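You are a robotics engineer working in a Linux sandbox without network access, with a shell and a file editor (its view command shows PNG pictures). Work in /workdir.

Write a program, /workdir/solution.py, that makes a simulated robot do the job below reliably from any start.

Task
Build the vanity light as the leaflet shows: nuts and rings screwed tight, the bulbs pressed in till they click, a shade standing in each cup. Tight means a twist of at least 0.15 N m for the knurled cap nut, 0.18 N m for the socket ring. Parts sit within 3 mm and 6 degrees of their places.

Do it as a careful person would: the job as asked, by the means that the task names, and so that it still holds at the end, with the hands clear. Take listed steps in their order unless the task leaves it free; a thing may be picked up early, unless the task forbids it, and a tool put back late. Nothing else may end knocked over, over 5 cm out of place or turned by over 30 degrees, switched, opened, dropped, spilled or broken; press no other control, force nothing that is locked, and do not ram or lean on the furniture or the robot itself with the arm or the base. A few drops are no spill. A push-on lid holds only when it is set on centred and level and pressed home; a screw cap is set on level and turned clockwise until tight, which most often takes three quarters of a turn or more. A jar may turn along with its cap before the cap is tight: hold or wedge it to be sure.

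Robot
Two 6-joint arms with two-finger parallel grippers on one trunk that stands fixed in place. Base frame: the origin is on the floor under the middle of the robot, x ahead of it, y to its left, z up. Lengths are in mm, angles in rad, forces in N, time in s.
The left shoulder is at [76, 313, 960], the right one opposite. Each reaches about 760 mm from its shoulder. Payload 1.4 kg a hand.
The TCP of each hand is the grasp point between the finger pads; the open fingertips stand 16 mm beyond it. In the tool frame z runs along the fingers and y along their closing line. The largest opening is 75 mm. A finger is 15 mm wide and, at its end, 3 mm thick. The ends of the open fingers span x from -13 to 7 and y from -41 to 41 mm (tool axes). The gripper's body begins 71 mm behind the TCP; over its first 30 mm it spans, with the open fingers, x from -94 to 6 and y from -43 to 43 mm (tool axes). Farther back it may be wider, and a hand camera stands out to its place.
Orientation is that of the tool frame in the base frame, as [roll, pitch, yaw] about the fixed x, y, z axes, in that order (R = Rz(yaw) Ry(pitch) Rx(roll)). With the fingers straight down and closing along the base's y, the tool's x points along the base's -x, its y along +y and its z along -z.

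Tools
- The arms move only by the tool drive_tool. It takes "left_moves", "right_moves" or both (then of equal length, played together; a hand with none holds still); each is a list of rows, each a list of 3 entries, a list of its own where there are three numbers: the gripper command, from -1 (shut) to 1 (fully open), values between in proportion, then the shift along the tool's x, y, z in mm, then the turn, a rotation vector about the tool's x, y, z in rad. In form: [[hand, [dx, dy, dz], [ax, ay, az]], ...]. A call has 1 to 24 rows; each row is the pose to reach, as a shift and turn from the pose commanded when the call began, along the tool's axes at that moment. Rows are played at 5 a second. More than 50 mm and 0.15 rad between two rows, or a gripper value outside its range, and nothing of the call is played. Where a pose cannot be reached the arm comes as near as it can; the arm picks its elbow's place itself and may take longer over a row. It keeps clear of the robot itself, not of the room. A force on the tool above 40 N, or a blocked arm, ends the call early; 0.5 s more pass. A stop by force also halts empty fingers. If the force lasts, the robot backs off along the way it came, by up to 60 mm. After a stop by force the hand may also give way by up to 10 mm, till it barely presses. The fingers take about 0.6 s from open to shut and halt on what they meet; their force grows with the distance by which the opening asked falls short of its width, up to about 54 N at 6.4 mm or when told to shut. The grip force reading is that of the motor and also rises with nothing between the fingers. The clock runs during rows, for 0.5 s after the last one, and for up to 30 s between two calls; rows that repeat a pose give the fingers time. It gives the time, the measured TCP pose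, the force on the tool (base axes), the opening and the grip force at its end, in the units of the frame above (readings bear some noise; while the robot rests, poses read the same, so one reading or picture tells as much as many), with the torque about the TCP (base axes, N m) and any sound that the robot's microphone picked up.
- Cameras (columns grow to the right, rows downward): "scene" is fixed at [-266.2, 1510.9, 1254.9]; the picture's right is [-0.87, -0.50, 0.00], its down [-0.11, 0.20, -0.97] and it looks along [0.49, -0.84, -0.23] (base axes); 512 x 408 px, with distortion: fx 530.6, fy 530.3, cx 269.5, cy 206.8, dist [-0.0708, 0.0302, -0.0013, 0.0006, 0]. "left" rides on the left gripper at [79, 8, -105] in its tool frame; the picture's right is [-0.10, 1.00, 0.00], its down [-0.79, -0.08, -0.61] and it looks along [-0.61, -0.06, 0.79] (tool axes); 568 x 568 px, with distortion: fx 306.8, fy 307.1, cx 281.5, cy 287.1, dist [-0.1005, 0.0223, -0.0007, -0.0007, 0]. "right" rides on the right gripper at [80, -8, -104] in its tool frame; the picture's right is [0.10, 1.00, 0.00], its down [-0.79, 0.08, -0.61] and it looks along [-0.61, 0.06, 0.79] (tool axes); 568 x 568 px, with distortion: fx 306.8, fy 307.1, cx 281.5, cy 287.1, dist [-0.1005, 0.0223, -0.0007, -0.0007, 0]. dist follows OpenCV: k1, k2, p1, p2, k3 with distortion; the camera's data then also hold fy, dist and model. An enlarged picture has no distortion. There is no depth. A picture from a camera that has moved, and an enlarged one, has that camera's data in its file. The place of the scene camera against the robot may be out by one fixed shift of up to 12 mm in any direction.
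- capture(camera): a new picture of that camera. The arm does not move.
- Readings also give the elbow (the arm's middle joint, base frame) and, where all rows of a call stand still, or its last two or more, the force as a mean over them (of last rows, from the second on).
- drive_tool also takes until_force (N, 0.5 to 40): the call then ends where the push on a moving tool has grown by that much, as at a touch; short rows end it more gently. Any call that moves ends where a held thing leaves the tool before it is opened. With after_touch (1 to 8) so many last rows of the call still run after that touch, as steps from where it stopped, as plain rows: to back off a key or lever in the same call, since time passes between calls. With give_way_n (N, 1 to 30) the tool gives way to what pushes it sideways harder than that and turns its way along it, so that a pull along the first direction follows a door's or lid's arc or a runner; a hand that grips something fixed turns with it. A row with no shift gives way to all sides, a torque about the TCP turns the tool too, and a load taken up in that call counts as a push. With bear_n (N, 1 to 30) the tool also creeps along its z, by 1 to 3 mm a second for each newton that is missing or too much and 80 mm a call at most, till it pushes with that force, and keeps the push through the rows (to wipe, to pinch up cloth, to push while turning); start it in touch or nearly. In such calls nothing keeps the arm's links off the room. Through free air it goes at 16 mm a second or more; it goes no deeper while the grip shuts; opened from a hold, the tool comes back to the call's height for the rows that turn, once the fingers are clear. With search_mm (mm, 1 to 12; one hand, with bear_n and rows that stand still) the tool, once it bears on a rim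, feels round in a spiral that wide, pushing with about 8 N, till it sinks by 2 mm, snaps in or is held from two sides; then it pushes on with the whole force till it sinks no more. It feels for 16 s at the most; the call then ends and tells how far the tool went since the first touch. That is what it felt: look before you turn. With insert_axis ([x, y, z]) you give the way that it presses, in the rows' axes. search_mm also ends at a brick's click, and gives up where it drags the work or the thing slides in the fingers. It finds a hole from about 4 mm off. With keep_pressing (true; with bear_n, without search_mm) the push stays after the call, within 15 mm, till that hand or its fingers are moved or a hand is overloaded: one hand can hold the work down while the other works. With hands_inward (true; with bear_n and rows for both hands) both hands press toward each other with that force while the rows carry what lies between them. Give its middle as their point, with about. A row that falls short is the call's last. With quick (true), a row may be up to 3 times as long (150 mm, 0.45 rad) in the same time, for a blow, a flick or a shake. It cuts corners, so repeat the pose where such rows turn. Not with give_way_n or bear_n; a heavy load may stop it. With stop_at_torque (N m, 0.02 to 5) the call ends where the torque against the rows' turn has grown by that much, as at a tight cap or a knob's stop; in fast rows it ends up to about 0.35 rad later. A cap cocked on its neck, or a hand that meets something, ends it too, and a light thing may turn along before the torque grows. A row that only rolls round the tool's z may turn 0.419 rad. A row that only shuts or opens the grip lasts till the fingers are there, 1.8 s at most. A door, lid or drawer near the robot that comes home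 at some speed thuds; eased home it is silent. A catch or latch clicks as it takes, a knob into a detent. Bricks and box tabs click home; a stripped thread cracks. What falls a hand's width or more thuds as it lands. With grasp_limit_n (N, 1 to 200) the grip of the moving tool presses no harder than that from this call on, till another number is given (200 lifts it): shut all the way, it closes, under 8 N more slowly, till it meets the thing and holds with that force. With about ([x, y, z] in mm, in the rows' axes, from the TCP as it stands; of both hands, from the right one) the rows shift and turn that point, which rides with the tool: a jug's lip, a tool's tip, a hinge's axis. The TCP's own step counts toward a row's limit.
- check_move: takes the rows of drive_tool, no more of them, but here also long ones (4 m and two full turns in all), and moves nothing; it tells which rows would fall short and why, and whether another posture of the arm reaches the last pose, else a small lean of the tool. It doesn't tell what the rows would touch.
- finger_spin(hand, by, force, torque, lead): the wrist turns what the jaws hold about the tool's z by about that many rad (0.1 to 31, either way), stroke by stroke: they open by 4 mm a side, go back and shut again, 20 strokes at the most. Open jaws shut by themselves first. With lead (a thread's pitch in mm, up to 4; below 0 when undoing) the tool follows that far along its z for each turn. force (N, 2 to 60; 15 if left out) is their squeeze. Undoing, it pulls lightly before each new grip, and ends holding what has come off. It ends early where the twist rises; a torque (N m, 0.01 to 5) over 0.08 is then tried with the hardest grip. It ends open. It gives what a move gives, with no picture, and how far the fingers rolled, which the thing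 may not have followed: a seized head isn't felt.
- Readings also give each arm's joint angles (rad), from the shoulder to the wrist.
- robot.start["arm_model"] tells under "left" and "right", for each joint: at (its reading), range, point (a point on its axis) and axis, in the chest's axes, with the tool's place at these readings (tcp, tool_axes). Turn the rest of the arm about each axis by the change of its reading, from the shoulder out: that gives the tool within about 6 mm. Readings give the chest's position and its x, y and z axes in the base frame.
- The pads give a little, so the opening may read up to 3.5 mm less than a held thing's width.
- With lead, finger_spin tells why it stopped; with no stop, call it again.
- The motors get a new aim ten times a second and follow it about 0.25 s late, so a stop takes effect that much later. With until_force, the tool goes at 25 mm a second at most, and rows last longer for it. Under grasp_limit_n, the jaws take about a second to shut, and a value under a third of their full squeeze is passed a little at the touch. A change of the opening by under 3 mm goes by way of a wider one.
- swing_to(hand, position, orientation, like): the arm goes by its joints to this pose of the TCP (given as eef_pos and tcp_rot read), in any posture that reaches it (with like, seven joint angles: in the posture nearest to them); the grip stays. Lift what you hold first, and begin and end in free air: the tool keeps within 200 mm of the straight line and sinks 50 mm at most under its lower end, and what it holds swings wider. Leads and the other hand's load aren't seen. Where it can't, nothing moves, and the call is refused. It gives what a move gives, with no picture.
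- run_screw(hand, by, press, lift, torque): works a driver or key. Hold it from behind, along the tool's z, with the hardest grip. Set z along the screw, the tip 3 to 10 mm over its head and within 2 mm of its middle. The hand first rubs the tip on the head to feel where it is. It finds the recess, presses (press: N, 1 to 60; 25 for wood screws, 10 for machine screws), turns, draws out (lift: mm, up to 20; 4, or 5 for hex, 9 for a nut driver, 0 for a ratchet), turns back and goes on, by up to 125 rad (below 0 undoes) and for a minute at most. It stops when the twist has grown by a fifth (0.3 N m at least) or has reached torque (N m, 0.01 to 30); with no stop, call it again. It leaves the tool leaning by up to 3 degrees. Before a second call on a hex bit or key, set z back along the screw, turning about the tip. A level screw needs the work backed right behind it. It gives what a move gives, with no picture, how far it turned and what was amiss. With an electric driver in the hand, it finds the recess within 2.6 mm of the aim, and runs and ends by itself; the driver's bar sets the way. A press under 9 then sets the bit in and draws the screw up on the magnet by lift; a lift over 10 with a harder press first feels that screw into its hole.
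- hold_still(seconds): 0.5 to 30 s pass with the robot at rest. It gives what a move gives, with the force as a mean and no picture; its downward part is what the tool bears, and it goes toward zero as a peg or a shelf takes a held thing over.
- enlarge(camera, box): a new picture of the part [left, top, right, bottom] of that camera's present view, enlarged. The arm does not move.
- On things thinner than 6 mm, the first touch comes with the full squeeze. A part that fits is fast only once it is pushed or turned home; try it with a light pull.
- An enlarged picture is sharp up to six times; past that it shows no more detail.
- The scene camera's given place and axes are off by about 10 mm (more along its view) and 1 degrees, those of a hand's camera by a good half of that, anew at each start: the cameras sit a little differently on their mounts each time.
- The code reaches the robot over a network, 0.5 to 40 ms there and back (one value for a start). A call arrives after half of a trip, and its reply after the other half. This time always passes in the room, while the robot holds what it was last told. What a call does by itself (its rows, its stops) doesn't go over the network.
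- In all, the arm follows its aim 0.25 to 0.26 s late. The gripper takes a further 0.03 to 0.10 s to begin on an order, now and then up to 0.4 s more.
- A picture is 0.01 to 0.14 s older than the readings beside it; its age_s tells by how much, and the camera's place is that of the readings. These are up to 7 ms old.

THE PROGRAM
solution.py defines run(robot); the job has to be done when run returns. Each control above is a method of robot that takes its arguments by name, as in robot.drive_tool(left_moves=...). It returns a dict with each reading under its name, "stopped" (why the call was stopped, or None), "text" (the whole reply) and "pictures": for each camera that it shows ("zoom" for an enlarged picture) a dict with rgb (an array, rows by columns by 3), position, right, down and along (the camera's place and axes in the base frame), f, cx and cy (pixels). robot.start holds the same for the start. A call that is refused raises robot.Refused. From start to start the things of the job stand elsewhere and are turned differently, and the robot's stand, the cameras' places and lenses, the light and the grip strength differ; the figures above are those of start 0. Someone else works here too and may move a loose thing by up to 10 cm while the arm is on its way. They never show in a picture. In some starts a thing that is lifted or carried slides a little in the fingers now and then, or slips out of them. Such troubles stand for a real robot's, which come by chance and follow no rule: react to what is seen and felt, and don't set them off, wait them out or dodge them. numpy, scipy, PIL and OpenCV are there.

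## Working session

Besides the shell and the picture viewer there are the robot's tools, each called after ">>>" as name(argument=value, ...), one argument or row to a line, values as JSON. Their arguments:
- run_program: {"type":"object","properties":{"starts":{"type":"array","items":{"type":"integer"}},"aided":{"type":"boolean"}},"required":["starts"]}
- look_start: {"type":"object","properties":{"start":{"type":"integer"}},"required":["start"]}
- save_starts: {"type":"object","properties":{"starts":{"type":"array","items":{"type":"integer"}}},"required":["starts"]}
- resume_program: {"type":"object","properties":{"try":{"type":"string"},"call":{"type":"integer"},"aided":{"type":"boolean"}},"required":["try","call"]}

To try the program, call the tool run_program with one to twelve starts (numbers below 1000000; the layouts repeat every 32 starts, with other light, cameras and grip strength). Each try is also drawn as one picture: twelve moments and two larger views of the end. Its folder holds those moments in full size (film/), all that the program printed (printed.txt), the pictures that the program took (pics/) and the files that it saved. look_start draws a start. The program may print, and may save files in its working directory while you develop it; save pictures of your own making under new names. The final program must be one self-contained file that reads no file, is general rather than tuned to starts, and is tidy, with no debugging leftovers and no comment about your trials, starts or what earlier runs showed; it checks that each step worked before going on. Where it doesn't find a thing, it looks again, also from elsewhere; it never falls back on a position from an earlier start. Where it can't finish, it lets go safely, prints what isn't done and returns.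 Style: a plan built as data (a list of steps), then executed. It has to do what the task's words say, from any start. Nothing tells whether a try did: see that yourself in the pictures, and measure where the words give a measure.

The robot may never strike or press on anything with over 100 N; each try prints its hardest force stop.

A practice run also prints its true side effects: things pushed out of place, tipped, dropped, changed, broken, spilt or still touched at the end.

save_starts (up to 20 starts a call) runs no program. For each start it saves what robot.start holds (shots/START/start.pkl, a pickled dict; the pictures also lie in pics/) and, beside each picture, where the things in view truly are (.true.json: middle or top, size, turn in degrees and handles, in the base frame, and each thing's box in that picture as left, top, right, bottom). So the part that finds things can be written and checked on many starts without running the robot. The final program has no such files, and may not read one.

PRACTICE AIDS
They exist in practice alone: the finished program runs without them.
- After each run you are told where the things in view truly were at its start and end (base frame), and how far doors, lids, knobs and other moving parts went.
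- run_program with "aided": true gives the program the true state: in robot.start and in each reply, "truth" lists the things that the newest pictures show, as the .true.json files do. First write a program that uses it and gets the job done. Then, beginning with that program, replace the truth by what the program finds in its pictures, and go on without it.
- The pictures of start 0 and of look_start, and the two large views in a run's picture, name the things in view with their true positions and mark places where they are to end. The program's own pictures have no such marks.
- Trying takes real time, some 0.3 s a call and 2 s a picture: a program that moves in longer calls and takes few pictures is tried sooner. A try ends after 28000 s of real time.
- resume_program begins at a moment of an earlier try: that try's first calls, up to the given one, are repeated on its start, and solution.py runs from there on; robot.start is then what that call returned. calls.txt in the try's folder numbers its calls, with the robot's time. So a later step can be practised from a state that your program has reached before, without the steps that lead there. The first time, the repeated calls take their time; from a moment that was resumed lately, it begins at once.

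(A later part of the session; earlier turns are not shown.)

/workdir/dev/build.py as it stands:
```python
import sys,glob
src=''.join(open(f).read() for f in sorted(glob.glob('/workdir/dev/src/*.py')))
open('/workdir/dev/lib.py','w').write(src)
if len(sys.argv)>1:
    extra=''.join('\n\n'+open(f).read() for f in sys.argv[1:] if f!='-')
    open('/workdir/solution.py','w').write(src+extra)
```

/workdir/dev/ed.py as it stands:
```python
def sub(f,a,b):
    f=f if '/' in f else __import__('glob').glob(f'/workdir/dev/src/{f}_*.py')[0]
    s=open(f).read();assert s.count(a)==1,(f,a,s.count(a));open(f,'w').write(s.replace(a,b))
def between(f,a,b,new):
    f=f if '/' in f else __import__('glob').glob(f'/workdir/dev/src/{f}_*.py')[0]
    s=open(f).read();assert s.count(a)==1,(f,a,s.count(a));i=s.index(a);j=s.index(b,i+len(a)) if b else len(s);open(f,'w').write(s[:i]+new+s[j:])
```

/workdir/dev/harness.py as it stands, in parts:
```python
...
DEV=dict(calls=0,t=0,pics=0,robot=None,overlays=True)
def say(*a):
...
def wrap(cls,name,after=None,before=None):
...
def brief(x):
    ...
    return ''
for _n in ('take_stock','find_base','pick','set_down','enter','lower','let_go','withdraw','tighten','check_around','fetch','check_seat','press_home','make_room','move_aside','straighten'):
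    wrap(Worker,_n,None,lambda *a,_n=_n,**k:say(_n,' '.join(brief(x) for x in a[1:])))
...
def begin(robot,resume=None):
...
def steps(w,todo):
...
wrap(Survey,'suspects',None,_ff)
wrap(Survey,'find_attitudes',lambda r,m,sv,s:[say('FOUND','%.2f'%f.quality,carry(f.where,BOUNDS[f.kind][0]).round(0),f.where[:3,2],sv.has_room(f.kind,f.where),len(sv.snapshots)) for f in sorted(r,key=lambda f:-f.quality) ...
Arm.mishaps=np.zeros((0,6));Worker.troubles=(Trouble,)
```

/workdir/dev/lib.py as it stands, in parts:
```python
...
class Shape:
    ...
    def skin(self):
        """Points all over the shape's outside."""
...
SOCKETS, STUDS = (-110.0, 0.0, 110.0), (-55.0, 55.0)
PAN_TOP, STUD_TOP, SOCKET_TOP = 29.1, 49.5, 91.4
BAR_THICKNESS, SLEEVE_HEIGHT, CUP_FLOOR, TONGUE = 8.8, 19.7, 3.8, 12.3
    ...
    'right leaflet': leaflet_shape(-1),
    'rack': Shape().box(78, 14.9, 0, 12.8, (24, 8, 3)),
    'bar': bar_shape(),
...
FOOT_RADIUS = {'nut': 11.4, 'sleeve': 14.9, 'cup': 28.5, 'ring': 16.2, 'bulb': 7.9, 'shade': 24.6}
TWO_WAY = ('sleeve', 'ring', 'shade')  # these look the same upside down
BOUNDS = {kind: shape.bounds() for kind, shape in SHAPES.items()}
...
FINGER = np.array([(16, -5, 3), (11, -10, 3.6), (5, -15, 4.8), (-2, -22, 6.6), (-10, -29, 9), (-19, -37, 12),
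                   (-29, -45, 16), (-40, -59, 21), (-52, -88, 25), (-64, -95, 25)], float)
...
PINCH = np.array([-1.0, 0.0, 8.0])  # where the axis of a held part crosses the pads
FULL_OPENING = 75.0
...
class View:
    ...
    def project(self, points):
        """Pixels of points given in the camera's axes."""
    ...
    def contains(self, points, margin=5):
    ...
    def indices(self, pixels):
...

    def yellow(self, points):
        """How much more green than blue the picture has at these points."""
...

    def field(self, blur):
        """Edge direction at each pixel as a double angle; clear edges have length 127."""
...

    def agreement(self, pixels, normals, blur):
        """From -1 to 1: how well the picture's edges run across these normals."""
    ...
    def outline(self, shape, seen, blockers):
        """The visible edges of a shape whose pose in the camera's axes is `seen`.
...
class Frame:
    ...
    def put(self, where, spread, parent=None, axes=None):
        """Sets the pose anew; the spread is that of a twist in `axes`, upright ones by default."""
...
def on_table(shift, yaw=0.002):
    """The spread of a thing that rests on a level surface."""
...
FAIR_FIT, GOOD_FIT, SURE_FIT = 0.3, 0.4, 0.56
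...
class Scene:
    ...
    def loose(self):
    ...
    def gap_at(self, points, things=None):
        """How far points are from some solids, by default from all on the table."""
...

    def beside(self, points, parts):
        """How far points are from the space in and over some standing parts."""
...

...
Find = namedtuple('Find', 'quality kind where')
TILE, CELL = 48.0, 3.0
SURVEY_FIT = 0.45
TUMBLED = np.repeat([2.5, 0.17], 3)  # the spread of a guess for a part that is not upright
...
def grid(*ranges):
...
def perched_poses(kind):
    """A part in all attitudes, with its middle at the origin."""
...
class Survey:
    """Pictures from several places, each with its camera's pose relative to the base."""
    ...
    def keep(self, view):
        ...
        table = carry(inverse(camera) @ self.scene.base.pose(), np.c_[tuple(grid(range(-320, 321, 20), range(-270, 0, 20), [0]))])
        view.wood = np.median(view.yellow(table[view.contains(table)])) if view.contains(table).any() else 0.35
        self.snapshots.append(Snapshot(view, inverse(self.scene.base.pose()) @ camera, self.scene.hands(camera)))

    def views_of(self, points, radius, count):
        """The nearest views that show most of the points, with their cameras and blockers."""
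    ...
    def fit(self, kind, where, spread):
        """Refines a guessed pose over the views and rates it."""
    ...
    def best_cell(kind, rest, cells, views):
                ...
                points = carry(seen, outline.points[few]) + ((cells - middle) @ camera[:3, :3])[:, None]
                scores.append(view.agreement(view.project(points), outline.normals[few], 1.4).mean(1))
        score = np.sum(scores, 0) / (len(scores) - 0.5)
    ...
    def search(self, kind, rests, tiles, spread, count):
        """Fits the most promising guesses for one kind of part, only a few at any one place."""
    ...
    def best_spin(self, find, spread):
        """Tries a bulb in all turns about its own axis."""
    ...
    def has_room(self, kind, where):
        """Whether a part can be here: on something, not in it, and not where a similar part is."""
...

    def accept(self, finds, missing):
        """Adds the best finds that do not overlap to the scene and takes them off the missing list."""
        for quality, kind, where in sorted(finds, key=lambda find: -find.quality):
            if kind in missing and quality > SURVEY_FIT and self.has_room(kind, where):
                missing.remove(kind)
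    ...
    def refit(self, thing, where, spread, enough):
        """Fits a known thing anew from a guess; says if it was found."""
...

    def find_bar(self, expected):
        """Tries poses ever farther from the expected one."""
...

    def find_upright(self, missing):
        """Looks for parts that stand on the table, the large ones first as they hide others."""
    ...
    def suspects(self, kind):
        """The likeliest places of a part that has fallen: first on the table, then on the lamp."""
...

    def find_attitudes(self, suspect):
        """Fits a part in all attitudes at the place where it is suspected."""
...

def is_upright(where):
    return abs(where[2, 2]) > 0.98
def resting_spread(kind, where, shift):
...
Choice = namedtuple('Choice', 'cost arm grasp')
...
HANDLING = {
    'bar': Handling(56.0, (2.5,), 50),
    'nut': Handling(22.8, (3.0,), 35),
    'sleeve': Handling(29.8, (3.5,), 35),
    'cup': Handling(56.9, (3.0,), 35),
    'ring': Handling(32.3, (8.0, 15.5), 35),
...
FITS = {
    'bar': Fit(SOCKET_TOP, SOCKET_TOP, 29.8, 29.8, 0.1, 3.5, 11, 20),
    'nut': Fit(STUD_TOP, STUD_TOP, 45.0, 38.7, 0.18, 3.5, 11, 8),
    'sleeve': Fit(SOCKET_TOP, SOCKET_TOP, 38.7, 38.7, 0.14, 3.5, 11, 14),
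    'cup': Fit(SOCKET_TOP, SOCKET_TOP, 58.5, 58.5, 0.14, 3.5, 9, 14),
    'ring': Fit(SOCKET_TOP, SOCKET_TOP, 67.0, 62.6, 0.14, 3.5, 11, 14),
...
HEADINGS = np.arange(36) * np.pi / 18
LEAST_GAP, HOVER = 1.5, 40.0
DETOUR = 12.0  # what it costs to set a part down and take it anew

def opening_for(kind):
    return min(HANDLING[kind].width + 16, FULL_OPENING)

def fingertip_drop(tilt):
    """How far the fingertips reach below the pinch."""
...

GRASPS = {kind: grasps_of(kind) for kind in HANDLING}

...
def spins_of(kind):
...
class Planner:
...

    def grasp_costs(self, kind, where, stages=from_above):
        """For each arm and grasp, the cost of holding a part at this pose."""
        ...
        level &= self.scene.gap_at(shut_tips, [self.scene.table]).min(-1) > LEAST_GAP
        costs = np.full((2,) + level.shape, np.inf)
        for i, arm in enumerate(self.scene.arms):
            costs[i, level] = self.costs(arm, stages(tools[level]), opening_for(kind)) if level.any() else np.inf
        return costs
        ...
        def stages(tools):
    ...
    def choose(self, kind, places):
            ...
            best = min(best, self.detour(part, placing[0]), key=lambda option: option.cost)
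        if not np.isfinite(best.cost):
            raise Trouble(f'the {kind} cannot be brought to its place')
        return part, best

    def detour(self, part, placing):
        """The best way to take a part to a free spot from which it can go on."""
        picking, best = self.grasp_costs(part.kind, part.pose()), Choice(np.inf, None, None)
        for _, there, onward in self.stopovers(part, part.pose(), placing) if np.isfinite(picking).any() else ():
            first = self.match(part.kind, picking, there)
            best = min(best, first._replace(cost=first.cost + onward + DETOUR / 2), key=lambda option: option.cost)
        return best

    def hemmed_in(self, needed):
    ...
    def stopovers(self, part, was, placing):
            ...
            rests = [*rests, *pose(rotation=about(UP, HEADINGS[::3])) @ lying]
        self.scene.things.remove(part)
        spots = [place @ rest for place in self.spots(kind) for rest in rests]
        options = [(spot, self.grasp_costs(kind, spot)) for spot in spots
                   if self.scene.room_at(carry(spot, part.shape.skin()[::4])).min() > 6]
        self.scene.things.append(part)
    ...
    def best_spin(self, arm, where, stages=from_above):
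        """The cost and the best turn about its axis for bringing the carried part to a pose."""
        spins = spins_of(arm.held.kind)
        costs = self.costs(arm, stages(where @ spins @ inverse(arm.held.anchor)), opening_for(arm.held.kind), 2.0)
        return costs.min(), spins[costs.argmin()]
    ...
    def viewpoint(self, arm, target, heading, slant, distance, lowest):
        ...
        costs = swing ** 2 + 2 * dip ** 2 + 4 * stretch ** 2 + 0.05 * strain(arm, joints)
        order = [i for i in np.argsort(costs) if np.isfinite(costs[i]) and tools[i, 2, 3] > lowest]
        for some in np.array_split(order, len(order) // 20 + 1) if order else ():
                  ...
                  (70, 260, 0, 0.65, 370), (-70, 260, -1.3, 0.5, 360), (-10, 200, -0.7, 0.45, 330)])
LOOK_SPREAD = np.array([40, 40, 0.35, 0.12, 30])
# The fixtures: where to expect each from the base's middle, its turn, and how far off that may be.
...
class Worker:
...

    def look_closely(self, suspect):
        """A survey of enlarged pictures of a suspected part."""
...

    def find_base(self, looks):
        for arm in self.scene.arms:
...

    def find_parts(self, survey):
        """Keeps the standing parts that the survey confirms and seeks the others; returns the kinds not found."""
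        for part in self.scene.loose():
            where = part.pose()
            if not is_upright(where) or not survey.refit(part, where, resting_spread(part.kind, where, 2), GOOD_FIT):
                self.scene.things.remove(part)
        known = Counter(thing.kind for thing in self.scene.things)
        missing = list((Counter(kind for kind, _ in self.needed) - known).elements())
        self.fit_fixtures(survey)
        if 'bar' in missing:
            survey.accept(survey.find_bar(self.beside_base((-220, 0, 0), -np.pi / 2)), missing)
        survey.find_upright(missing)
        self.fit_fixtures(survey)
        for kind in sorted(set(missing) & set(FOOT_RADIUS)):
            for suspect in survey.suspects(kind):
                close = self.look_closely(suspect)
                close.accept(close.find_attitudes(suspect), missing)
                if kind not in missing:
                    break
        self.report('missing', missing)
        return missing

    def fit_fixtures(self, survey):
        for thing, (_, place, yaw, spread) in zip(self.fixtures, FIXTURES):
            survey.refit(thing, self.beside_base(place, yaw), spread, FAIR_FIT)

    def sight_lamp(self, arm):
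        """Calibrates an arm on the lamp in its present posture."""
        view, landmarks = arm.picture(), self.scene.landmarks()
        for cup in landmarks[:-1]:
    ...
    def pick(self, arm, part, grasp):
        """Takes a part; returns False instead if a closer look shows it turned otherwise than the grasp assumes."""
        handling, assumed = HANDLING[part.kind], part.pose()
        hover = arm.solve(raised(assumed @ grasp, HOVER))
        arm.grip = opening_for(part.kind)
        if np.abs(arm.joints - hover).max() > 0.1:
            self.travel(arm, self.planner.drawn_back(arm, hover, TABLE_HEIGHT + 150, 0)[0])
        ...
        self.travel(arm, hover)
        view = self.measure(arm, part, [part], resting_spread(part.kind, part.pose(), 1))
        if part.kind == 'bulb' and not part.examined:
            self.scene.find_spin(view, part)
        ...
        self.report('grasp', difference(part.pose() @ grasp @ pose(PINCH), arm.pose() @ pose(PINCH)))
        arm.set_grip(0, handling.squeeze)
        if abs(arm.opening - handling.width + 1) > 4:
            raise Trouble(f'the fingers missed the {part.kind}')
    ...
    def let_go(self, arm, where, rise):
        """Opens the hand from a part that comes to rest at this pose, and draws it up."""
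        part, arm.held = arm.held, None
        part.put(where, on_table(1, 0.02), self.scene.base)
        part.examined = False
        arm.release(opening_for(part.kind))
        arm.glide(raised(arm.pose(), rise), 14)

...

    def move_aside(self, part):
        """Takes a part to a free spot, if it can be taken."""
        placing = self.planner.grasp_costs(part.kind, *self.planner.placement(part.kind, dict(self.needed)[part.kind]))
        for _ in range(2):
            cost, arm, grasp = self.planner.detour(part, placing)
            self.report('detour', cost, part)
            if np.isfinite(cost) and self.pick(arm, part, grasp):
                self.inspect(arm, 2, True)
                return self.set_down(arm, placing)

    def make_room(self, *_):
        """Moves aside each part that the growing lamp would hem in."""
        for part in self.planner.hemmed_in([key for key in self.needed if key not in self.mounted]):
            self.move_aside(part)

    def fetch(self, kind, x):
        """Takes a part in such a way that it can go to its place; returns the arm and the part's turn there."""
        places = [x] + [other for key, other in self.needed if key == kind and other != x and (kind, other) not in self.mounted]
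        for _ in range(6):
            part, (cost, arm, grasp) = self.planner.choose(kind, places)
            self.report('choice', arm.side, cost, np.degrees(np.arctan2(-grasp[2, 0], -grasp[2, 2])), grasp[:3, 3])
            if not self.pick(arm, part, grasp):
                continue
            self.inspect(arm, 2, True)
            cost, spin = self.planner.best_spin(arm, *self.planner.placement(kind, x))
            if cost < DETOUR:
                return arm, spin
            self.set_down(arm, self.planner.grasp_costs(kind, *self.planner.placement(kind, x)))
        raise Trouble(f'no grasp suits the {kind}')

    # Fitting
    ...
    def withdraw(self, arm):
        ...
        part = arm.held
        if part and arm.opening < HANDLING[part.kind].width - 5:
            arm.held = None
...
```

```bash
cd /workdir/dev; cat > _e.py <<'E'
from ed import *
# colours
between('c','    def yellow(self, points):','    def field(','''    def colours(self, points):
        return self.rgb[self.indices(self.project(points))]

    def yellow(self, points):
        """How much more green than blue the picture has at these points."""
        colours = np.log(self.colours(points) + 10.0)
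        return colours[..., 1] - colours[..., 2]

''')
sub('g','SURVEY_FIT = 0.45','SURVEY_FIT, CLOSE_FIT = 0.45, 0.36')
between('g','        view.wood = np.median','        self.snapshots.append','''        table = table[view.contains(table)]
        view.wood, view.light = np.median([view.yellow(table), view.colours(table)[:, 0]], 1) if len(table) else (0.35, 200)
''')
sub('g','''                scores.append(view.agreement(view.project(points), outline.normals[few], 1.4).mean(1))''',
'''                blur = max(1.4, view.focal[0] / length(seen[:3, 3]))
                scores.append(view.agreement(view.project(points), outline.normals[few], blur).mean(1))''')
sub('g','def accept(self, finds, missing):','def accept(self, finds, missing, enough=SURVEY_FIT):')
sub('g','quality > SURVEY_FIT and self.has_room','quality > enough and self.has_room')
between('g','    def find_bar(self, expected):','    def find_upright','''    def darkness(self, points):
        """From 0 for wood to 1 for black: how the points look on average."""
        total, count = 0, 1
        for view, from_base, _ in self.snapshots:
            seen = carry(inverse(self.scene.base.pose() @ from_base), points)
            shown = view.contains(seen)
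            total, count = total + shown * np.clip(2.2 - 3.3 * view.colours(seen)[..., 0] / view.light, 0, 1), count + shown
        return total / count

    def find_bar(self):
        """Lets a swarm of poses drift to where the views are dark on the bar and light around it."""
        face = np.c_[tuple(grid(np.linspace(-159, 159, 9), (-22, 0, 22), [BAR_THICKNESS]))]
        around = np.c_[np.r_[face[::3, 0], face[::3, 0], -180, 180], np.repeat([-42, 42, 0], [9, 9, 2]), np.full(20, BAR_THICKNESS)]
        ahead, aside, yaws = grid(np.arange(0, 450, 30), np.arange(-300, 301, 40), np.arange(0, np.pi, 0.2))
        swarm = self.scene.table.pose() @ pose(np.c_[ahead, aside, 0 * ahead + 10], about(UP, yaws))
        for step in 0.75 ** np.arange(9):
            contrast = self.darkness(carry(swarm, face)).mean(1) - self.darkness(carry(swarm, around)).mean(1)
            best = swarm[np.argsort(-contrast)[:40]]
            strays = step * self.scene.random.normal(size=(20, 40, 6)) * [20, 12, 14, 0.15, 0.1, 0.08]
            swarm = np.vstack([best, *(best @ twisted(strays))])
        flat = self.scene.base.pose()[2, 3] * UP
        guesses = [pose(where[:3, 3] * [1, 1, 0] + flat, about(UP, np.arctan2(where[1, 0], where[0, 0]))) for where in best[:3]]
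        return ([self.fit('bar', where, on_table(5, 0.03)) for where in guesses]
                + [self.fit('bar', where, [4, 3, 5, 0.1, 0.03, 0.02]) for where in best[:8]])

''')
between('g','    def find_attitudes(self, suspect):','def is_upright','''    def find_near(self, suspect):
        """Seeks a part in all attitudes around the place where it is suspected."""
        kind, middle = suspect.kind, carry(suspect.where, BOUNDS[suspect.kind][0])
        across = np.arange(-TILE / 2, TILE / 2 + 1, CELL)
        cells = middle + np.c_[tuple(grid(across, across, across))]
        cube = cells[cells[:, 2] > self.scene.base.pose()[2, 3] + 5], self.views_of(middle + [5 * UP], TILE, 6)
        return [self.fit(kind, suspect.where, TUMBLED)] + (self.search(kind, perched_poses(kind), [cube], TUMBLED, 12) if cube[1] else [])


''')
# planning
between('h','def opening_for(kind):','def fingertip_drop','''def width_of(kind, grasp=np.eye(4)):
    """How wide a part is between the pads: across its axis, or from end to end."""
    return 2 * BOUNDS[kind][0][2] if abs(grasp[2, 1]) > 0.9 else HANDLING[kind].width


def opening_for(kind, grasp=np.eye(4)):
    return min(width_of(kind, grasp) + (10 if abs(grasp[2, 1]) > 0.9 else 16), FULL_OPENING)


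''')
sub('h','''GRASPS = {kind''','''def end_grasps(kind):
    """Tool poses that hold a lying part by its ends."""
    side, tilt, back = grid([-1, 1], HEADINGS, np.array([0, 1, 2]) * (4 if kind in TWO_WAY else 2.5))
    return pose(BOUNDS[kind][0], about(AHEAD, side * np.pi / 2) @ about(LEFT, tilt)) @ pose(-PINCH - np.outer(back, UP))


GRASPS = {kind''')
between('h','    def grasp_costs(self','        costs = np.full((2,)','''    def grasp_costs(self, kind, where, stages=from_above, grasps=None):
        """For each arm and grasp, the cost of holding a part at this pose."""
        grasps = GRASPS[kind][0] if grasps is None else grasps
        tools, sample = where @ grasps, grasps.reshape(-1, 4, 4)[0]
        slope = 1 if kind == 'bar' else 0.5 if abs(sample[2, 1]) > 0.9 else 0.2
        level = (np.abs(tools[..., 2, 1]) < slope) & (tools[..., 2, 2] < -0.3)
        shut_tips = carry(tools, FINGER[0, 0] * UP + np.outer([-0.5, 0.5], LEFT) * width_of(kind, sample))
        level &= self.scene.gap_at(shut_tips, [self.scene.table]).min(-1) > LEAST_GAP
''')
sub('h','stages(tools[level]), opening_for(kind))','stages(tools[level]), opening_for(kind, sample))')
sub('h','''        if not np.isfinite(best.cost):
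            raise Trouble(f'the {kind} cannot be brought to its place')
        return part, best
''','''        return part, best

    def endwise(self, part):
        """The best way to take a lying part by its ends."""
        grasps = end_grasps(part.kind)
        tools = part.pose() @ grasps
        costs = self.grasp_costs(part.kind, part.pose(), grasps=grasps) + 3 * tools[:, 2, 2] + 0.3 * carry(tools, PINCH[None])[:, 0, 2] - 0.3 * part.middle()[2]
        side, best = np.unravel_index(costs.argmin(), costs.shape)
        return Choice(costs.min() if part.kind not in ('bar', 'shade') else np.inf, self.scene.arms[side], grasps[best])
''')
sub('h','''        spins = spins_of(arm.held.kind)
        costs = self.costs(arm, stages(where @ spins @ inverse(arm.held.anchor)), opening_for(arm.held.kind), 2.0)''',
'''        spins, grasp = spins_of(arm.held.kind), inverse(arm.held.anchor)
        costs = self.costs(arm, stages(where @ spins @ grasp), opening_for(arm.held.kind, grasp), 2.0)''')
sub('h','and tools[i, 2, 3] > lowest]','and tools[i, 2, 3] > lowest and tools[i, 0, 3] > 290]')
# skills
between('i','    def look_closely(self, suspect):','    def find_base','''    def look_closely(self, kind, where):
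        """A survey of enlarged pictures of the place where a part may be."""
        survey, (middle, radius) = Survey(self.scene, 0.8), BOUNDS[kind]
        middle = carry(where, middle)
        for arm in sorted(self.scene.arms, key=lambda arm: -arm.sign * middle[1]):
            self.park(arm.partner)
            for heading, slant in CLOSE_LOOKS:
                if self.look_at(arm, middle, heading, slant, 280):
                    survey.keep(arm.close_up(middle, 70 + 2 * radius))
                    if len(survey.views_of(middle + [5 * UP], radius, 3)) == 3:
                        return survey
        return survey

''')
sub('i','LOOK_SPREAD = ','CLOSE_LOOKS = [(-1.2, 0.6), (0.8, 0.6), (-0.2, 0.6), (-0.3, 0.15), (-1.7, 0.4)]\nLOOK_SPREAD = ')
between('i','    def find_parts(self, survey):','    def fit_fixtures','''    def find_parts(self, survey):
        """Keeps the parts that are still where they were and seeks the others; returns the kinds not found."""
        for part in self.scene.loose():
            where, spread = part.pose(), resting_spread(part.kind, part.pose(), 2)
            if not (is_upright(where) and survey.refit(part, where, spread, GOOD_FIT)):
                self.scene.things.remove(part)
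                close = self.look_closely(part.kind, where) if self.scene.may_rest(part) else None
                self.scene.things.append(part)
                if not (close and close.refit(part, where, np.maximum(spread, TUMBLED / 2), CLOSE_FIT)):
                    self.scene.things.remove(part)
        known = Counter(thing.kind for thing in self.scene.things)
        missing = list((Counter(kind for kind, _ in self.needed) - known).elements())
        self.fit_fixtures(survey)
        if 'bar' in missing:
            survey.accept(survey.find_bar(), missing)
        survey.find_upright(missing)
        self.fit_fixtures(survey)
        for kind in sorted(set(missing) & set(FOOT_RADIUS)):
            finds = []
            for suspect in survey.suspects(kind):
                finds += self.look_closely(kind, suspect.where).find_near(suspect)
                survey.accept(finds, missing)
                if kind not in missing:
                    break
            survey.accept(finds, missing, CLOSE_FIT)
        self.report('missing', missing)
        return missing

''')
sub('f','''    def beside(self, points, parts):''','''    def may_rest(self, part):
        """Whether a part is near enough to something else to lie on it."""
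        return self.gap_at(carry(part.pose(), part.shape.skin()), [thing for thing in self.things if thing is not part]).min() < 12

    def beside(self, points, parts):''')
sub('i','''                self.scene.things.remove(part)
                close = self.look_closely(part.kind, where) if self.scene.may_rest(part) else None
                self.scene.things.append(part)
''','''                close = self.look_closely(part.kind, where) if self.scene.may_rest(part) else None
''')
sub('i','''        arm.grip = opening_for(part.kind)
        if np.abs(arm.joints - hover)''','''        arm.grip = opening_for(part.kind, grasp)
        if np.abs(arm.joints - hover)''')
sub('i','''        view = self.measure(arm, part, [part], resting_spread(part.kind, part.pose(), 1))
        if part.kind == 'bulb' and not part.examined:''','''        view = self.measure(arm, part, [part], resting_spread(part.kind, assumed, 1), GOOD_FIT if is_upright(assumed) else FAIR_FIT)
        if part.kind == 'bulb' and not part.examined:''')
sub('i',"abs(arm.opening - handling.width + 1) > 4","abs(arm.opening - width_of(part.kind, grasp) + 1) > 4")
sub('i',"        handling, assumed = HANDLING[part.kind], part.pose()\n","        assumed = part.pose()\n")
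sub('i',"arm.set_grip(0, handling.squeeze)","arm.set_grip(0, HANDLING[part.kind].squeeze)")
sub('i','''        part, arm.held = arm.held, None
        part.put(where, on_table(1, 0.02), self.scene.base)
        part.examined = False
        arm.release(opening_for(part.kind))''','''        part, arm.held = arm.held, None
        opening = opening_for(part.kind, inverse(part.anchor))
        part.put(where, on_table(1, 0.02), self.scene.base)
        part.examined = False
        arm.release(opening)''')
between('i','    def move_aside(self, part):','    def make_room','''    def move_aside(self, part):
        """Takes a part to a free spot, by its ends if no usual grasp reaches it; says if it could."""
        placing = self.planner.grasp_costs(part.kind, *self.planner.placement(part.kind, dict(self.needed)[part.kind]))
        for _ in range(2):
            cost, arm, grasp = self.planner.detour(part, placing)
            if not np.isfinite(cost):
                cost, arm, grasp = self.planner.endwise(part)
            self.report('detour', cost, grasp[2, 1], part)
            if np.isfinite(cost) and self.pick(arm, part, grasp):
                self.inspect(arm, 2, True)
                self.set_down(arm, placing)
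                return True
        return False

    def get_at(self, part):
        """Brings a hemmed-in part into the open, or else takes one of its neighbours away."""
        gaps = {other: length(other.middle() - part.middle()) - other.radius for other in self.scene.loose()}
        if not any(self.move_aside(other) for other in sorted(gaps, key=lambda other: (other is not part, gaps[other])) if gaps[other] < 70):
            raise Trouble(f'the {part.kind} cannot be reached')

''')
sub('i','''            self.report('choice', arm.side, cost, np.degrees(np.arctan2(-grasp[2, 0], -grasp[2, 2])), grasp[:3, 3])
            if not self.pick(arm, part, grasp):
                continue
            self.inspect(arm, 2, True)
            cost, spin = self.planner.best_spin(arm, *self.planner.placement(kind, x))
            if cost < DETOUR:
                return arm, spin
            self.set_down(arm, self.planner.grasp_costs(kind, *self.planner.placement(kind, x)))
''','''            self.report('choice', arm.side, cost, np.degrees(np.arctan2(-grasp[2, 0], -grasp[2, 2])), grasp[:3, 3])
            if not np.isfinite(cost):
                self.get_at(part)
            elif self.pick(arm, part, grasp):
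                self.inspect(arm, 2, True)
                cost, spin = self.planner.best_spin(arm, *self.planner.placement(kind, x))
                if cost < DETOUR:
                    return arm, spin
                self.set_down(arm, self.planner.grasp_costs(kind, *self.planner.placement(kind, x)))
''')
sub('i',"        for _ in range(6):\n            part, (cost","        for _ in range(8):\n            part, (cost")
sub('j',"arm.opening < HANDLING[part.kind].width - 5","arm.opening < width_of(part.kind, inverse(part.anchor)) - 5")
sub('./harness.py',"wrap(Survey,'find_attitudes'","wrap(Survey,'find_bar',lambda r,m,sv:say('BAR',[('%.2f'%f.quality,f.where[:3,3].round(0),f.where[:3,2]) for f in sorted(r,key=lambda f:-f.quality)[:1]]),lambda sv:_ff(sv,'bar') if DEV['calls']>45 else 0)\nwrap(Survey,'find_near'")
sub('./harness.py',"'move_aside','straighten')","'move_aside','straighten','get_at','look_closely')")
E
python3 _e.py; python3 build.py; cat > r4.py <<'E'
exec(open('/workdir/dev/off.py').read())
_ff=lambda *a:0
ims=[]
for run,start,n in ((34,41,786),(34,44,184),(34,43,751),(34,33,938),(34,39,49),(34,41,833),(34,41,913),(34,33,805),(34,43,761),(34,33,852)):
    sv,sus=loadsv(run,start,n);t=time.time();fs=sorted(sv.find_near(sus),key=lambda f:-f.quality);print(start,n,'%.0fs'%(time.time()-t),*['%.2f %s %s %s'%(f.quality,carry(f.where,BOUNDS[f.kind][0]).round(),f.where[:3,2],sv.has_room(f.kind,f.where)) for f in fs[:2]])
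E
cat > r5.py <<'E'
exec(open('/workdir/dev/off.py').read())
for run,start,n in ((34,44,40),(34,39,40),(34,15,40),(34,39,227),(34,44,175),(34,41,777),(34,43,374)):
    sv,k=loadsv(run,start,n,0.3);s=sv.scene
    for view,fb,_ in sv.snapshots:
        t=carry(inverse(fb),np.c_[tuple(grid(range(-320,321,20),range(-270,0,20),[0]))]);t=t[view.contains(t)];view.light=np.median(view.colours(t)[:,0])
    bars=[t for t in s.things if t.kind=='bar']
    for b in bars: s.things.remove(b)
    t=time.time();fs=sorted(sv.find_bar(),key=lambda f:-f.quality)
    print(start,n,'%.0fs'%(time.time()-t),[b.pose()[:3,3].round() for b in bars],[int(x[0].light) for x in sv.snapshots[:6]],*['\n   %.2f %s %s %s'%(f.quality,f.where[:3,3].round(1),f.where[:3,2],sv.has_room(f.kind,f.where)) for f in fs[:2]+fs[-1:]])
E
cd tmp; python3 ../r4.py & python3 ../r5.py > r5.txt; wait; cat r5.txt
```

```text
41 786 2s 0.61 [523. -83. 750.] [ 0.14 -0.99  0.03] True 0.24 [524. -83. 746.] [-0.05 -0.88  0.47] False
44 184 1s 0.54 [ 476. -143.  751.] [ 0.41 -0.11  0.9 ] True 0.53 [ 474. -142.  750.] [-0.87  0.49 -0.01] True
43 751 3s 0.44 [ 458.   16.  768.] [-0.92 -0.01  0.4 ] True 0.43 [ 458.   16.  768.] [-0.92 -0.01  0.4 ] True
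33 938 4s 0.41 [ 441.  195.  767.] [-0.86  0.    0.5 ] True 0.40 [ 441.  195.  768.] [-0.87 -0.    0.5 ] True
39 49 2s 0.26 [ 524. -100.  767.] [-0.07 -0.16  0.98] True 0.24 [ 526. -103.  770.] [-0.28 -0.05  0.96] True
41 833 2s 0.57 [524. -82. 748.] [ 0.17 -0.99 -0.03] True 0.26 [552. -46. 749.] [-0.2  -0.94  0.28] False
41 913 2s 0.63 [523. -83. 749.] [ 0.15 -0.99  0.01] True 0.24 [526. -82. 745.] [-0.22 -0.74  0.63] False
33 805 2s 0.40 [ 523.  119.  757.] [ 0.83  0.    0.56] False 0.32 [ 527.   88.  774.] [ 0.96 -0.    0.28] True
43 761 4s 0.26 [ 454. -155.  788.] [ 0.88  0.01  0.48] True 0.24 [ 467. -157.  765.] [-0.96 -0.01 -0.26] False
33 852 4s 0.26 [ 386.  104.  767.] [-0.97  0.   -0.22] False 0.25 [ 368.   62.  773.] [ 0.98 -0.    0.22] True
44 40 3s [array([307., -39., 740.])] [172, 165, 163, 171, 167, 175] 
   0.69 [307.1 -39.2 739.8] [-0.  0.  1.] True 
   0.69 [307.4 -39.2 739.3] [-0.04 -0.    1.  ] True 
   0.62 [308.1 -39.2 739. ] [-0.12 -0.    0.99] False
39 40 3s [array([356., -95., 740.])] [198, 171, 196, 184, 189, 192] 
   0.71 [356.  -94.6 739.8] [ 0. -0.  1.] True 
   0.71 [356.  -94.6 739.8] [ 0. -0.  1.] True 
   0.42 [357.5 -93.6 735.4] [-0.17  0.05  0.98] False
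15 40 3s [array([ 313.,    9.,  740.])] [198, 204, 208, 220, 198, 199] 
   0.73 [ 313.5    8.8  739.6] [-0.05 -0.    1.  ] True 
   0.73 [ 313.5    8.8  739.6] [-0.04 -0.    1.  ] True 
   0.70 [ 313.2    8.7  739.9] [ 0.  0.  1.] True
39 227 1s [] [196, 194, 171, 176, 197, 182] 
   0.00 [584.  -85.3 740. ] [ 0.  0.  1.] False 
   0.00 [582.4 -84.1 740. ] [ 0.  0.  1.] False 
   0.00 [579.7 -78.3 758.3] [-0.5  -0.01  0.86] False
44 175 1s [array([537., -30., 770.])] [177, 158, 147, 164, 153, 150] 
   0.00 [533.  -28.6 740. ] [ 0.  0.  1.] False 
   0.00 [533.5 -29.1 740. ] [ 0.  0.  1.] False 
   0.00 [533.8 -30.1 761. ] [-0.55  0.05  0.83] False
41 777 1s [array([583., -32., 770.])] [233, 224, 226, 231, 216, 244] 
   0.00 [576.5 -40.7 740. ] [ 0.  0.  1.] False 
   0.00 [575.4 -34.2 740. ] [ 0.  0.  1.] False 
   0.00 [578.  -33.  762.3] [-0.64  0.04  0.77] False
43 374 1s [array([ 500., -124.,  770.])] [242, 233, 218, 238, 253, 212] 
   0.00 [ 496.9 -120.7  740. ] [ 0.  0.  1.] False 
   0.00 [ 498.  -123.6  740. ] [ 0.  0.  1.] False 
   0.00 [ 498.  -124.7  753.6] [-0.39 -0.07  0.92] False
```

```bash
cd /workdir/dev; cat > r6.py <<'E'
exec(open('/workdir/dev/off.py').read())
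sv,sus=loadsv(34,39,49);sheet(shots(sv,sus,400))
E
cd tmp; python3 ../r6.py; W=140 ../lg 34 39 38 49 | grep -v ' mv '; cd ..; cat > _e.py <<'E'
from ed import *
between('g','        ahead, aside, yaws = grid(np.arange(0, 450, 30)','    def find_upright','''        ahead, aside, up, yaws = grid(np.arange(0, 450, 30), np.arange(-300, 301, 40), (5, 35), np.arange(0, np.pi, 0.2))
        swarm = self.scene.table.pose() @ pose(np.c_[ahead, aside, up], about(UP, yaws))
        solids = [thing for thing in self.scene.things if thing.kind in ('table', 'base', 'rack')]
        for step in 0.75 ** np.arange(9):
            points = carry(swarm, face)
            merit = (self.darkness(points) * (self.scene.gap_at(points, solids) > 4)).mean(1) - self.darkness(carry(swarm, around)).mean(1)
            best = swarm[np.argsort(-merit)[:40]]
            strays = step * self.scene.random.normal(size=(20, 40, 6)) * [20, 12, 14, 0.15, 0.1, 0.08]
            swarm = np.vstack([best, *(best @ twisted(strays))])
        level = pose(best[0, :3, 3] * [1, 1, 0] + self.scene.base.pose()[2, 3] * UP, about(UP, np.arctan2(*best[0, 1::-1, 0])))
        return ([self.fit('bar', shifted(level, height * UP), on_table(5, 0.03)) for height in (0, RACK_TOP, PAN_TOP + 0.7)]
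                + [self.fit('bar', where, [4, 3, 5, 0.1, 0.03, 0.02]) for where in best[:8]])

''')
sub('b','PAN_TOP, STUD_TOP, SOCKET_TOP = 29.1,','RACK_TOP, PAN_TOP, STUD_TOP, SOCKET_TOP = 12.8, 29.1,')
sub('b','14.9, 0, 12.8,','14.9, 0, RACK_TOP,')
E
python3 _e.py; python3 build.py; cd tmp; python3 ../r5.py
```

```text
 38 57.8 see r wide bas0.63
 40 60.2 see r wide bas0.75
 40 60.2 FALLEN? bulb
 42 92.2 see r wide bas0.76
 45 97.0 see r wide bas0.70
 48 99.9 see r wide bas0.71
 49 99.9 FALLEN? ('suspect' 'bulb' '0.45' array([524. -103. 767]) array([-0.01 -0.01 1 ]))
 49 99.9 FOUND 0.21 [521 -106 766] [0.1 0.26 0.96] True 3
 49 99.9 >> missing ['bulb'] 
 49 99.9 TRUTH [('shade' [437.0 -401.0 782.0] 0) ('sleeve' [538.0 -11.0 750.0] 0) ('cup' [585.0 182.0 748.0] 0) ('shade' [539.0 -348.0 782.0
44 40 3s [array([307., -39., 740.])] [172, 165, 163, 171, 167, 175] 
   0.69 [307.2 -39.2 739.2] [-0.01 -0.    1.  ] True 
   0.69 [307.1 -39.2 739.2] [-0.  0.  1.] True 
   0.17 [308.  -29.4 752.8] [ 0. -0.  1.] False
39 40 3s [array([356., -95., 740.])] [198, 171, 196, 184, 189, 192] 
   0.71 [356.  -94.6 739.8] [ 0. -0.  1.] True 
   0.71 [356.  -94.6 739.3] [ 0.  0.  1.] True 
   0.08 [356.5 -90.5 769.8] [ 0. -0.  1.] False
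15 40 3s [array([ 313.,    9.,  740.])] [198, 204, 208, 220, 198, 199] 
   0.73 [ 313.2    8.6  739.7] [-0. -0.  1.] True 
   0.73 [ 313.2    8.6  739.7] [-0. -0.  1.] True 
   0.18 [ 312.2    9.2  769.8] [-0. -0.  1.] False
39 227 3s [] [196, 194, 171, 176, 197, 182] 
   0.28 [573. -77. 740.] [-0. -0.  1.] False 
   0.28 [571.9 -65.8 752.8] [ 0. -0.  1.] False 
   0.16 [571.3 -75.7 782.9] [-0.69  0.    0.73] False
44 175 4s [array([537., -30., 770.])] [177, 158, 147, 164, 153, 150] 
   0.61 [537.4 -29.7 769.7] [ 0. -0.  1.] True 
   0.61 [530.1 -28.6 752.9] [ 0.  0.  1.] False 
   0.00 [523.2 -23.8 740. ] [ 0.  0.  1.] False
41 777 3s [array([583., -32., 770.])] [233, 224, 226, 231, 216, 244] 
   0.51 [568.8 -31.8 752.8] [ 0. -0.  1.] False 
   0.35 [570.3 -32.5 768.9] [-0.59 -0.03  0.81] False 
   0.00 [564.7 -26.8 775.5] [-0.51  0.05  0.86] False
43 374 4s [array([ 500., -124.,  770.])] [242, 233, 218, 238, 253, 212] 
   0.26 [ 486.5 -117.1  752.8] [-0.  0.  1.] False 
   0.24 [ 476.3 -103.5  769.8] [ 0. -0.  1.] False 
   0.00 [ 481.4 -113.7  740. ] [ 0.  0.  1.] False
```

View /workdir/view/m.png

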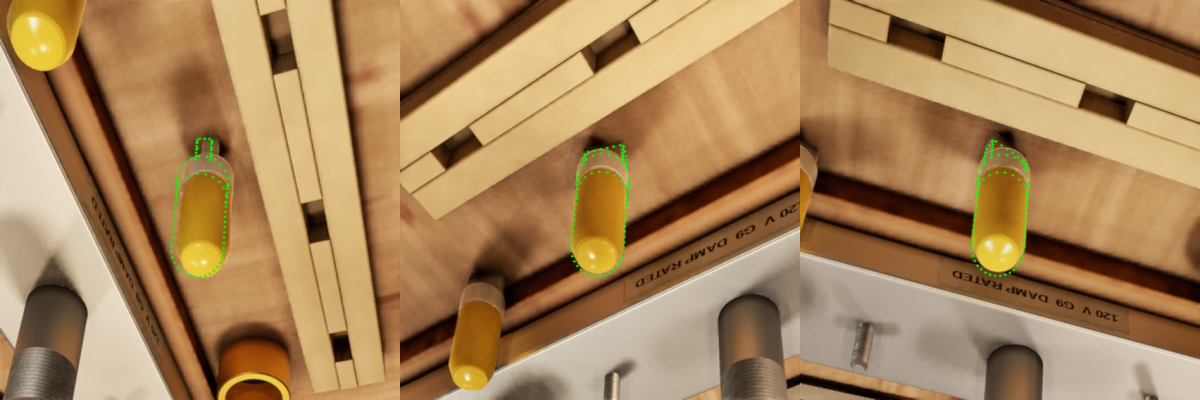

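```bash
cd /workdir/dev; cat > _e.py <<'E'
from ed import *
between('g','        level = pose(best[0, :3, 3]','    def find_upright','''        level = pose(best[0, :3, 3] * [1, 1, 0] + self.scene.base.pose()[2, 3] * UP, about(UP, np.arctan2(*best[0, 1::-1, 0])))
        rests = [level, shifted(level, RACK_TOP * UP), shifted(self.scene.base.pose(), FITS['bar'].seat * UP)]
        tumbled = [*best[:8], *shifted(self.scene.base.pose(), np.outer(np.linspace(PAN_TOP + 12, SOCKET_TOP, 5), UP))]
        return ([self.fit('bar', where, on_table(5, 0.03)) for where in rests]
                + [self.fit('bar', where, [4, 3, 5, 0.1, 0.03, 0.02]) for where in tumbled])

''')
between('g','        cube = cells[cells[:, 2]','def is_upright','''        views, table = self.views_of(middle + [5 * UP], TILE, 6), self.scene.base.pose()[2, 3]
        if not views:
            return []
        floor = cells[::len(across)] * [1, 1, 0] + table * UP
        return (self.search(kind, [np.eye(4)], [(floor, views)], on_table(2), 2) + [self.fit(kind, suspect.where, TUMBLED / 2)]
                + self.search(kind, perched_poses(kind), [(cells[cells[:, 2] > table + 5], views)], TUMBLED, 12))


''')
E
python3 _e.py; python3 build.py; cd tmp; python3 ../r4.py | cut -c1-100 & python3 ../r5.py > r5.txt; wait; grep -A1 '^[0-9]' r5.txt | tail -11; cd ..; cat > x15.py <<'E'
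ATTEMPTS=4
DROP=dict(left=0)
_travel=Worker.travel
def travel(w,arm,joints):
    if arm.held and DROP['left'] and sys._getframe(1).f_code.co_name=='put_on':
        DROP['left']-=1;w.park(arm.partner)
        pts=spaced([arm.joints]+w.planner.way(arm,joints),36);n=max(1,round(DROP['rng'].uniform(0.15,1.0)*len(pts)))
        arm.follow(pts[:n]);say('PRINT DROP',brief(arm.held),n,len(pts));arm.set_grip(arm.opening+14);arm.set_grip(0);arm.picture()
        raise Slip('dropped for a test')
    _travel(w,arm,joints)
Worker.travel=travel
def _tb(r,m,sv): say('TRUTH',DEV.get('bar'))
def _seen(r,m,arm):
    for t in DEV.get('truth',[]):
        if t['name'].endswith('bar'): DEV['bar']=(t['centre'],t['tilt'],t['yaw'])
wrap(Survey,'find_bar',_tb);wrap(Arm,'picture',_seen)
@guarded
def run(robot):
    w,_=begin(robot)
    DROP['rng']=np.random.default_rng(int(os.getcwd().split('start')[-1]));DROP['left']=1
    w.take_stock();ok=steps(w,[1])
    for arm in w.scene.arms: w.stand_clear(arm)
    print('END',ok,DEV['t'],'cpu %.0f'%time.process_time())
E
python3 build.py harness.py x15.py
```

```text
41 786 2s 0.40 [522. -84. 752.] [ 0.07 -0.97  0.23] True 0.24 [524. -83. 746.] [-0.05 -0.88  0.47] F
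44 184 1s 0.54 [ 474. -142.  751.] [-0.88  0.48 -0.02] True 0.54 [ 476. -143.  751.] [ 0.41 -0.11  0
43 751 4s 0.44 [ 458.   16.  768.] [-0.92 -0.01  0.4 ] True 0.43 [ 458.   16.  768.] [-0.92 -0.01  0
33 938 4s 0.41 [ 441.  195.  767.] [-0.86  0.    0.5 ] True 0.39 [ 441.  195.  768.] [-0.87  0.    0
39 49 3s 0.52 [ 523. -103.  767.] [ 0.01  0.01  1.  ] True 0.52 [ 523. -102.  767.] [ 0.  0.  1.] Tr
41 833 2s 0.57 [524. -82. 748.] [ 0.17 -0.99 -0.03] True 0.26 [552. -46. 749.] [-0.2  -0.94  0.28] F
41 913 3s 0.63 [523. -83. 749.] [ 0.15 -0.99  0.01] True 0.25 [515. -76. 763.] [-0.18 -0.65  0.74] T
33 805 3s 0.40 [ 523.  119.  757.] [ 0.83  0.    0.56] False 0.32 [ 527.   91.  773.] [ 0.96 -0.    
43 761 5s 0.26 [ 451. -153.  785.] [ 0.81  0.    0.59] True 0.24 [ 467. -157.  765.] [-0.96 -0.01 -0
33 852 4s 0.26 [ 386.  104.  767.] [-0.97  0.   -0.22] False 0.25 [ 368.   62.  773.] [ 0.98 -0.    
39 227 4s [] [196, 194, 171, 176, 197, 182] 
   0.33 [584.7 -80.6 822.5] [-0.01  0.    1.  ] True 
--
44 175 4s [array([537., -30., 770.])] [177, 158, 147, 164, 153, 150] 
   0.61 [530.1 -28.6 752.9] [ 0.  0.  1.] False 
--
41 777 3s [array([583., -32., 770.])] [233, 224, 226, 231, 216, 244] 
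   0.51 [568.8 -31.8 752.8] [ 0. -0.  1.] False 
--
43 374 5s [array([ 500., -124.,  770.])] [242, 233, 218, 238, 253, 212] 
   0.34 [ 500.7 -123.5  822.2] [ 0.02 -0.    1.  ] True 
```

```bash
cd /workdir/dev; cat > r6.py <<'E'
exec(open('/workdir/dev/off.py').read())
sv,k=loadsv(34,39,227,.3);T=shifted(sv.scene.base.pose(),29.8*UP)
f=sv.fit('bar',T,on_table(5,0.03));print(f.quality,f.where[:3,3],T[:3,3]);f=sv.fit('bar',T,on_table(1,0.005));print(f.quality,f.where[:3,3],T[:3,3])
sv.snapshots=sv.snapshots[:4]+sv.snapshots[9:13]
sheet(shots(sv,Find(0,'bar',T),400),4)
E
cd tmp; python3 ../r6.py; grep -a 'seat\|lowered' ../../runs/034_start39/log.txt | tr -s ' ' | cut -c1-130
```

```text
0.0 [584.78 -80.83 769.81] [584.78 -80.83 769.81]
0.0 [584.78 -80.83 769.81] [584.78 -80.83 769.81]
 122 262.9 >> seat [ 14.01 -228.49 -30.45] TRUE [-228. -14.] foot 0 tilt 0 yaw -91 BEL [-228.5 -12.9] -0.4
 141 321.5 >> lowered 0 [-1.16 14.44 47.52] TRUE [-1. -1.] foot 66 tilt 2 yaw -90 BEL [ 14.3 1.1] 77.3
 142 324.6 >> lowered 0 [ 0.11 6.26 28.17] TRUE [-1. -1.] foot 53 tilt 1 yaw -90 BEL [ 6.2 -0.1] 58.0
 143 327.5 >> lowered 0 [-0.12 3.23 2.62] TRUE [-1. -1.] foot 31 tilt 1 yaw -90 BEL [ 3.2 0.1] 32.4
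 145 331.0 check_seat right bar(585,-81,769) 0.0 29.8 29.8
 147 331.0 TROUBLE in check_seat the bar is not where it should be
 391 891.8 >> seat [ -53.97 -303.78 -29.82] TRUE [-1. -1.] foot 30 tilt 0 yaw -90 BEL [-303.6 54.8] 0.1
```

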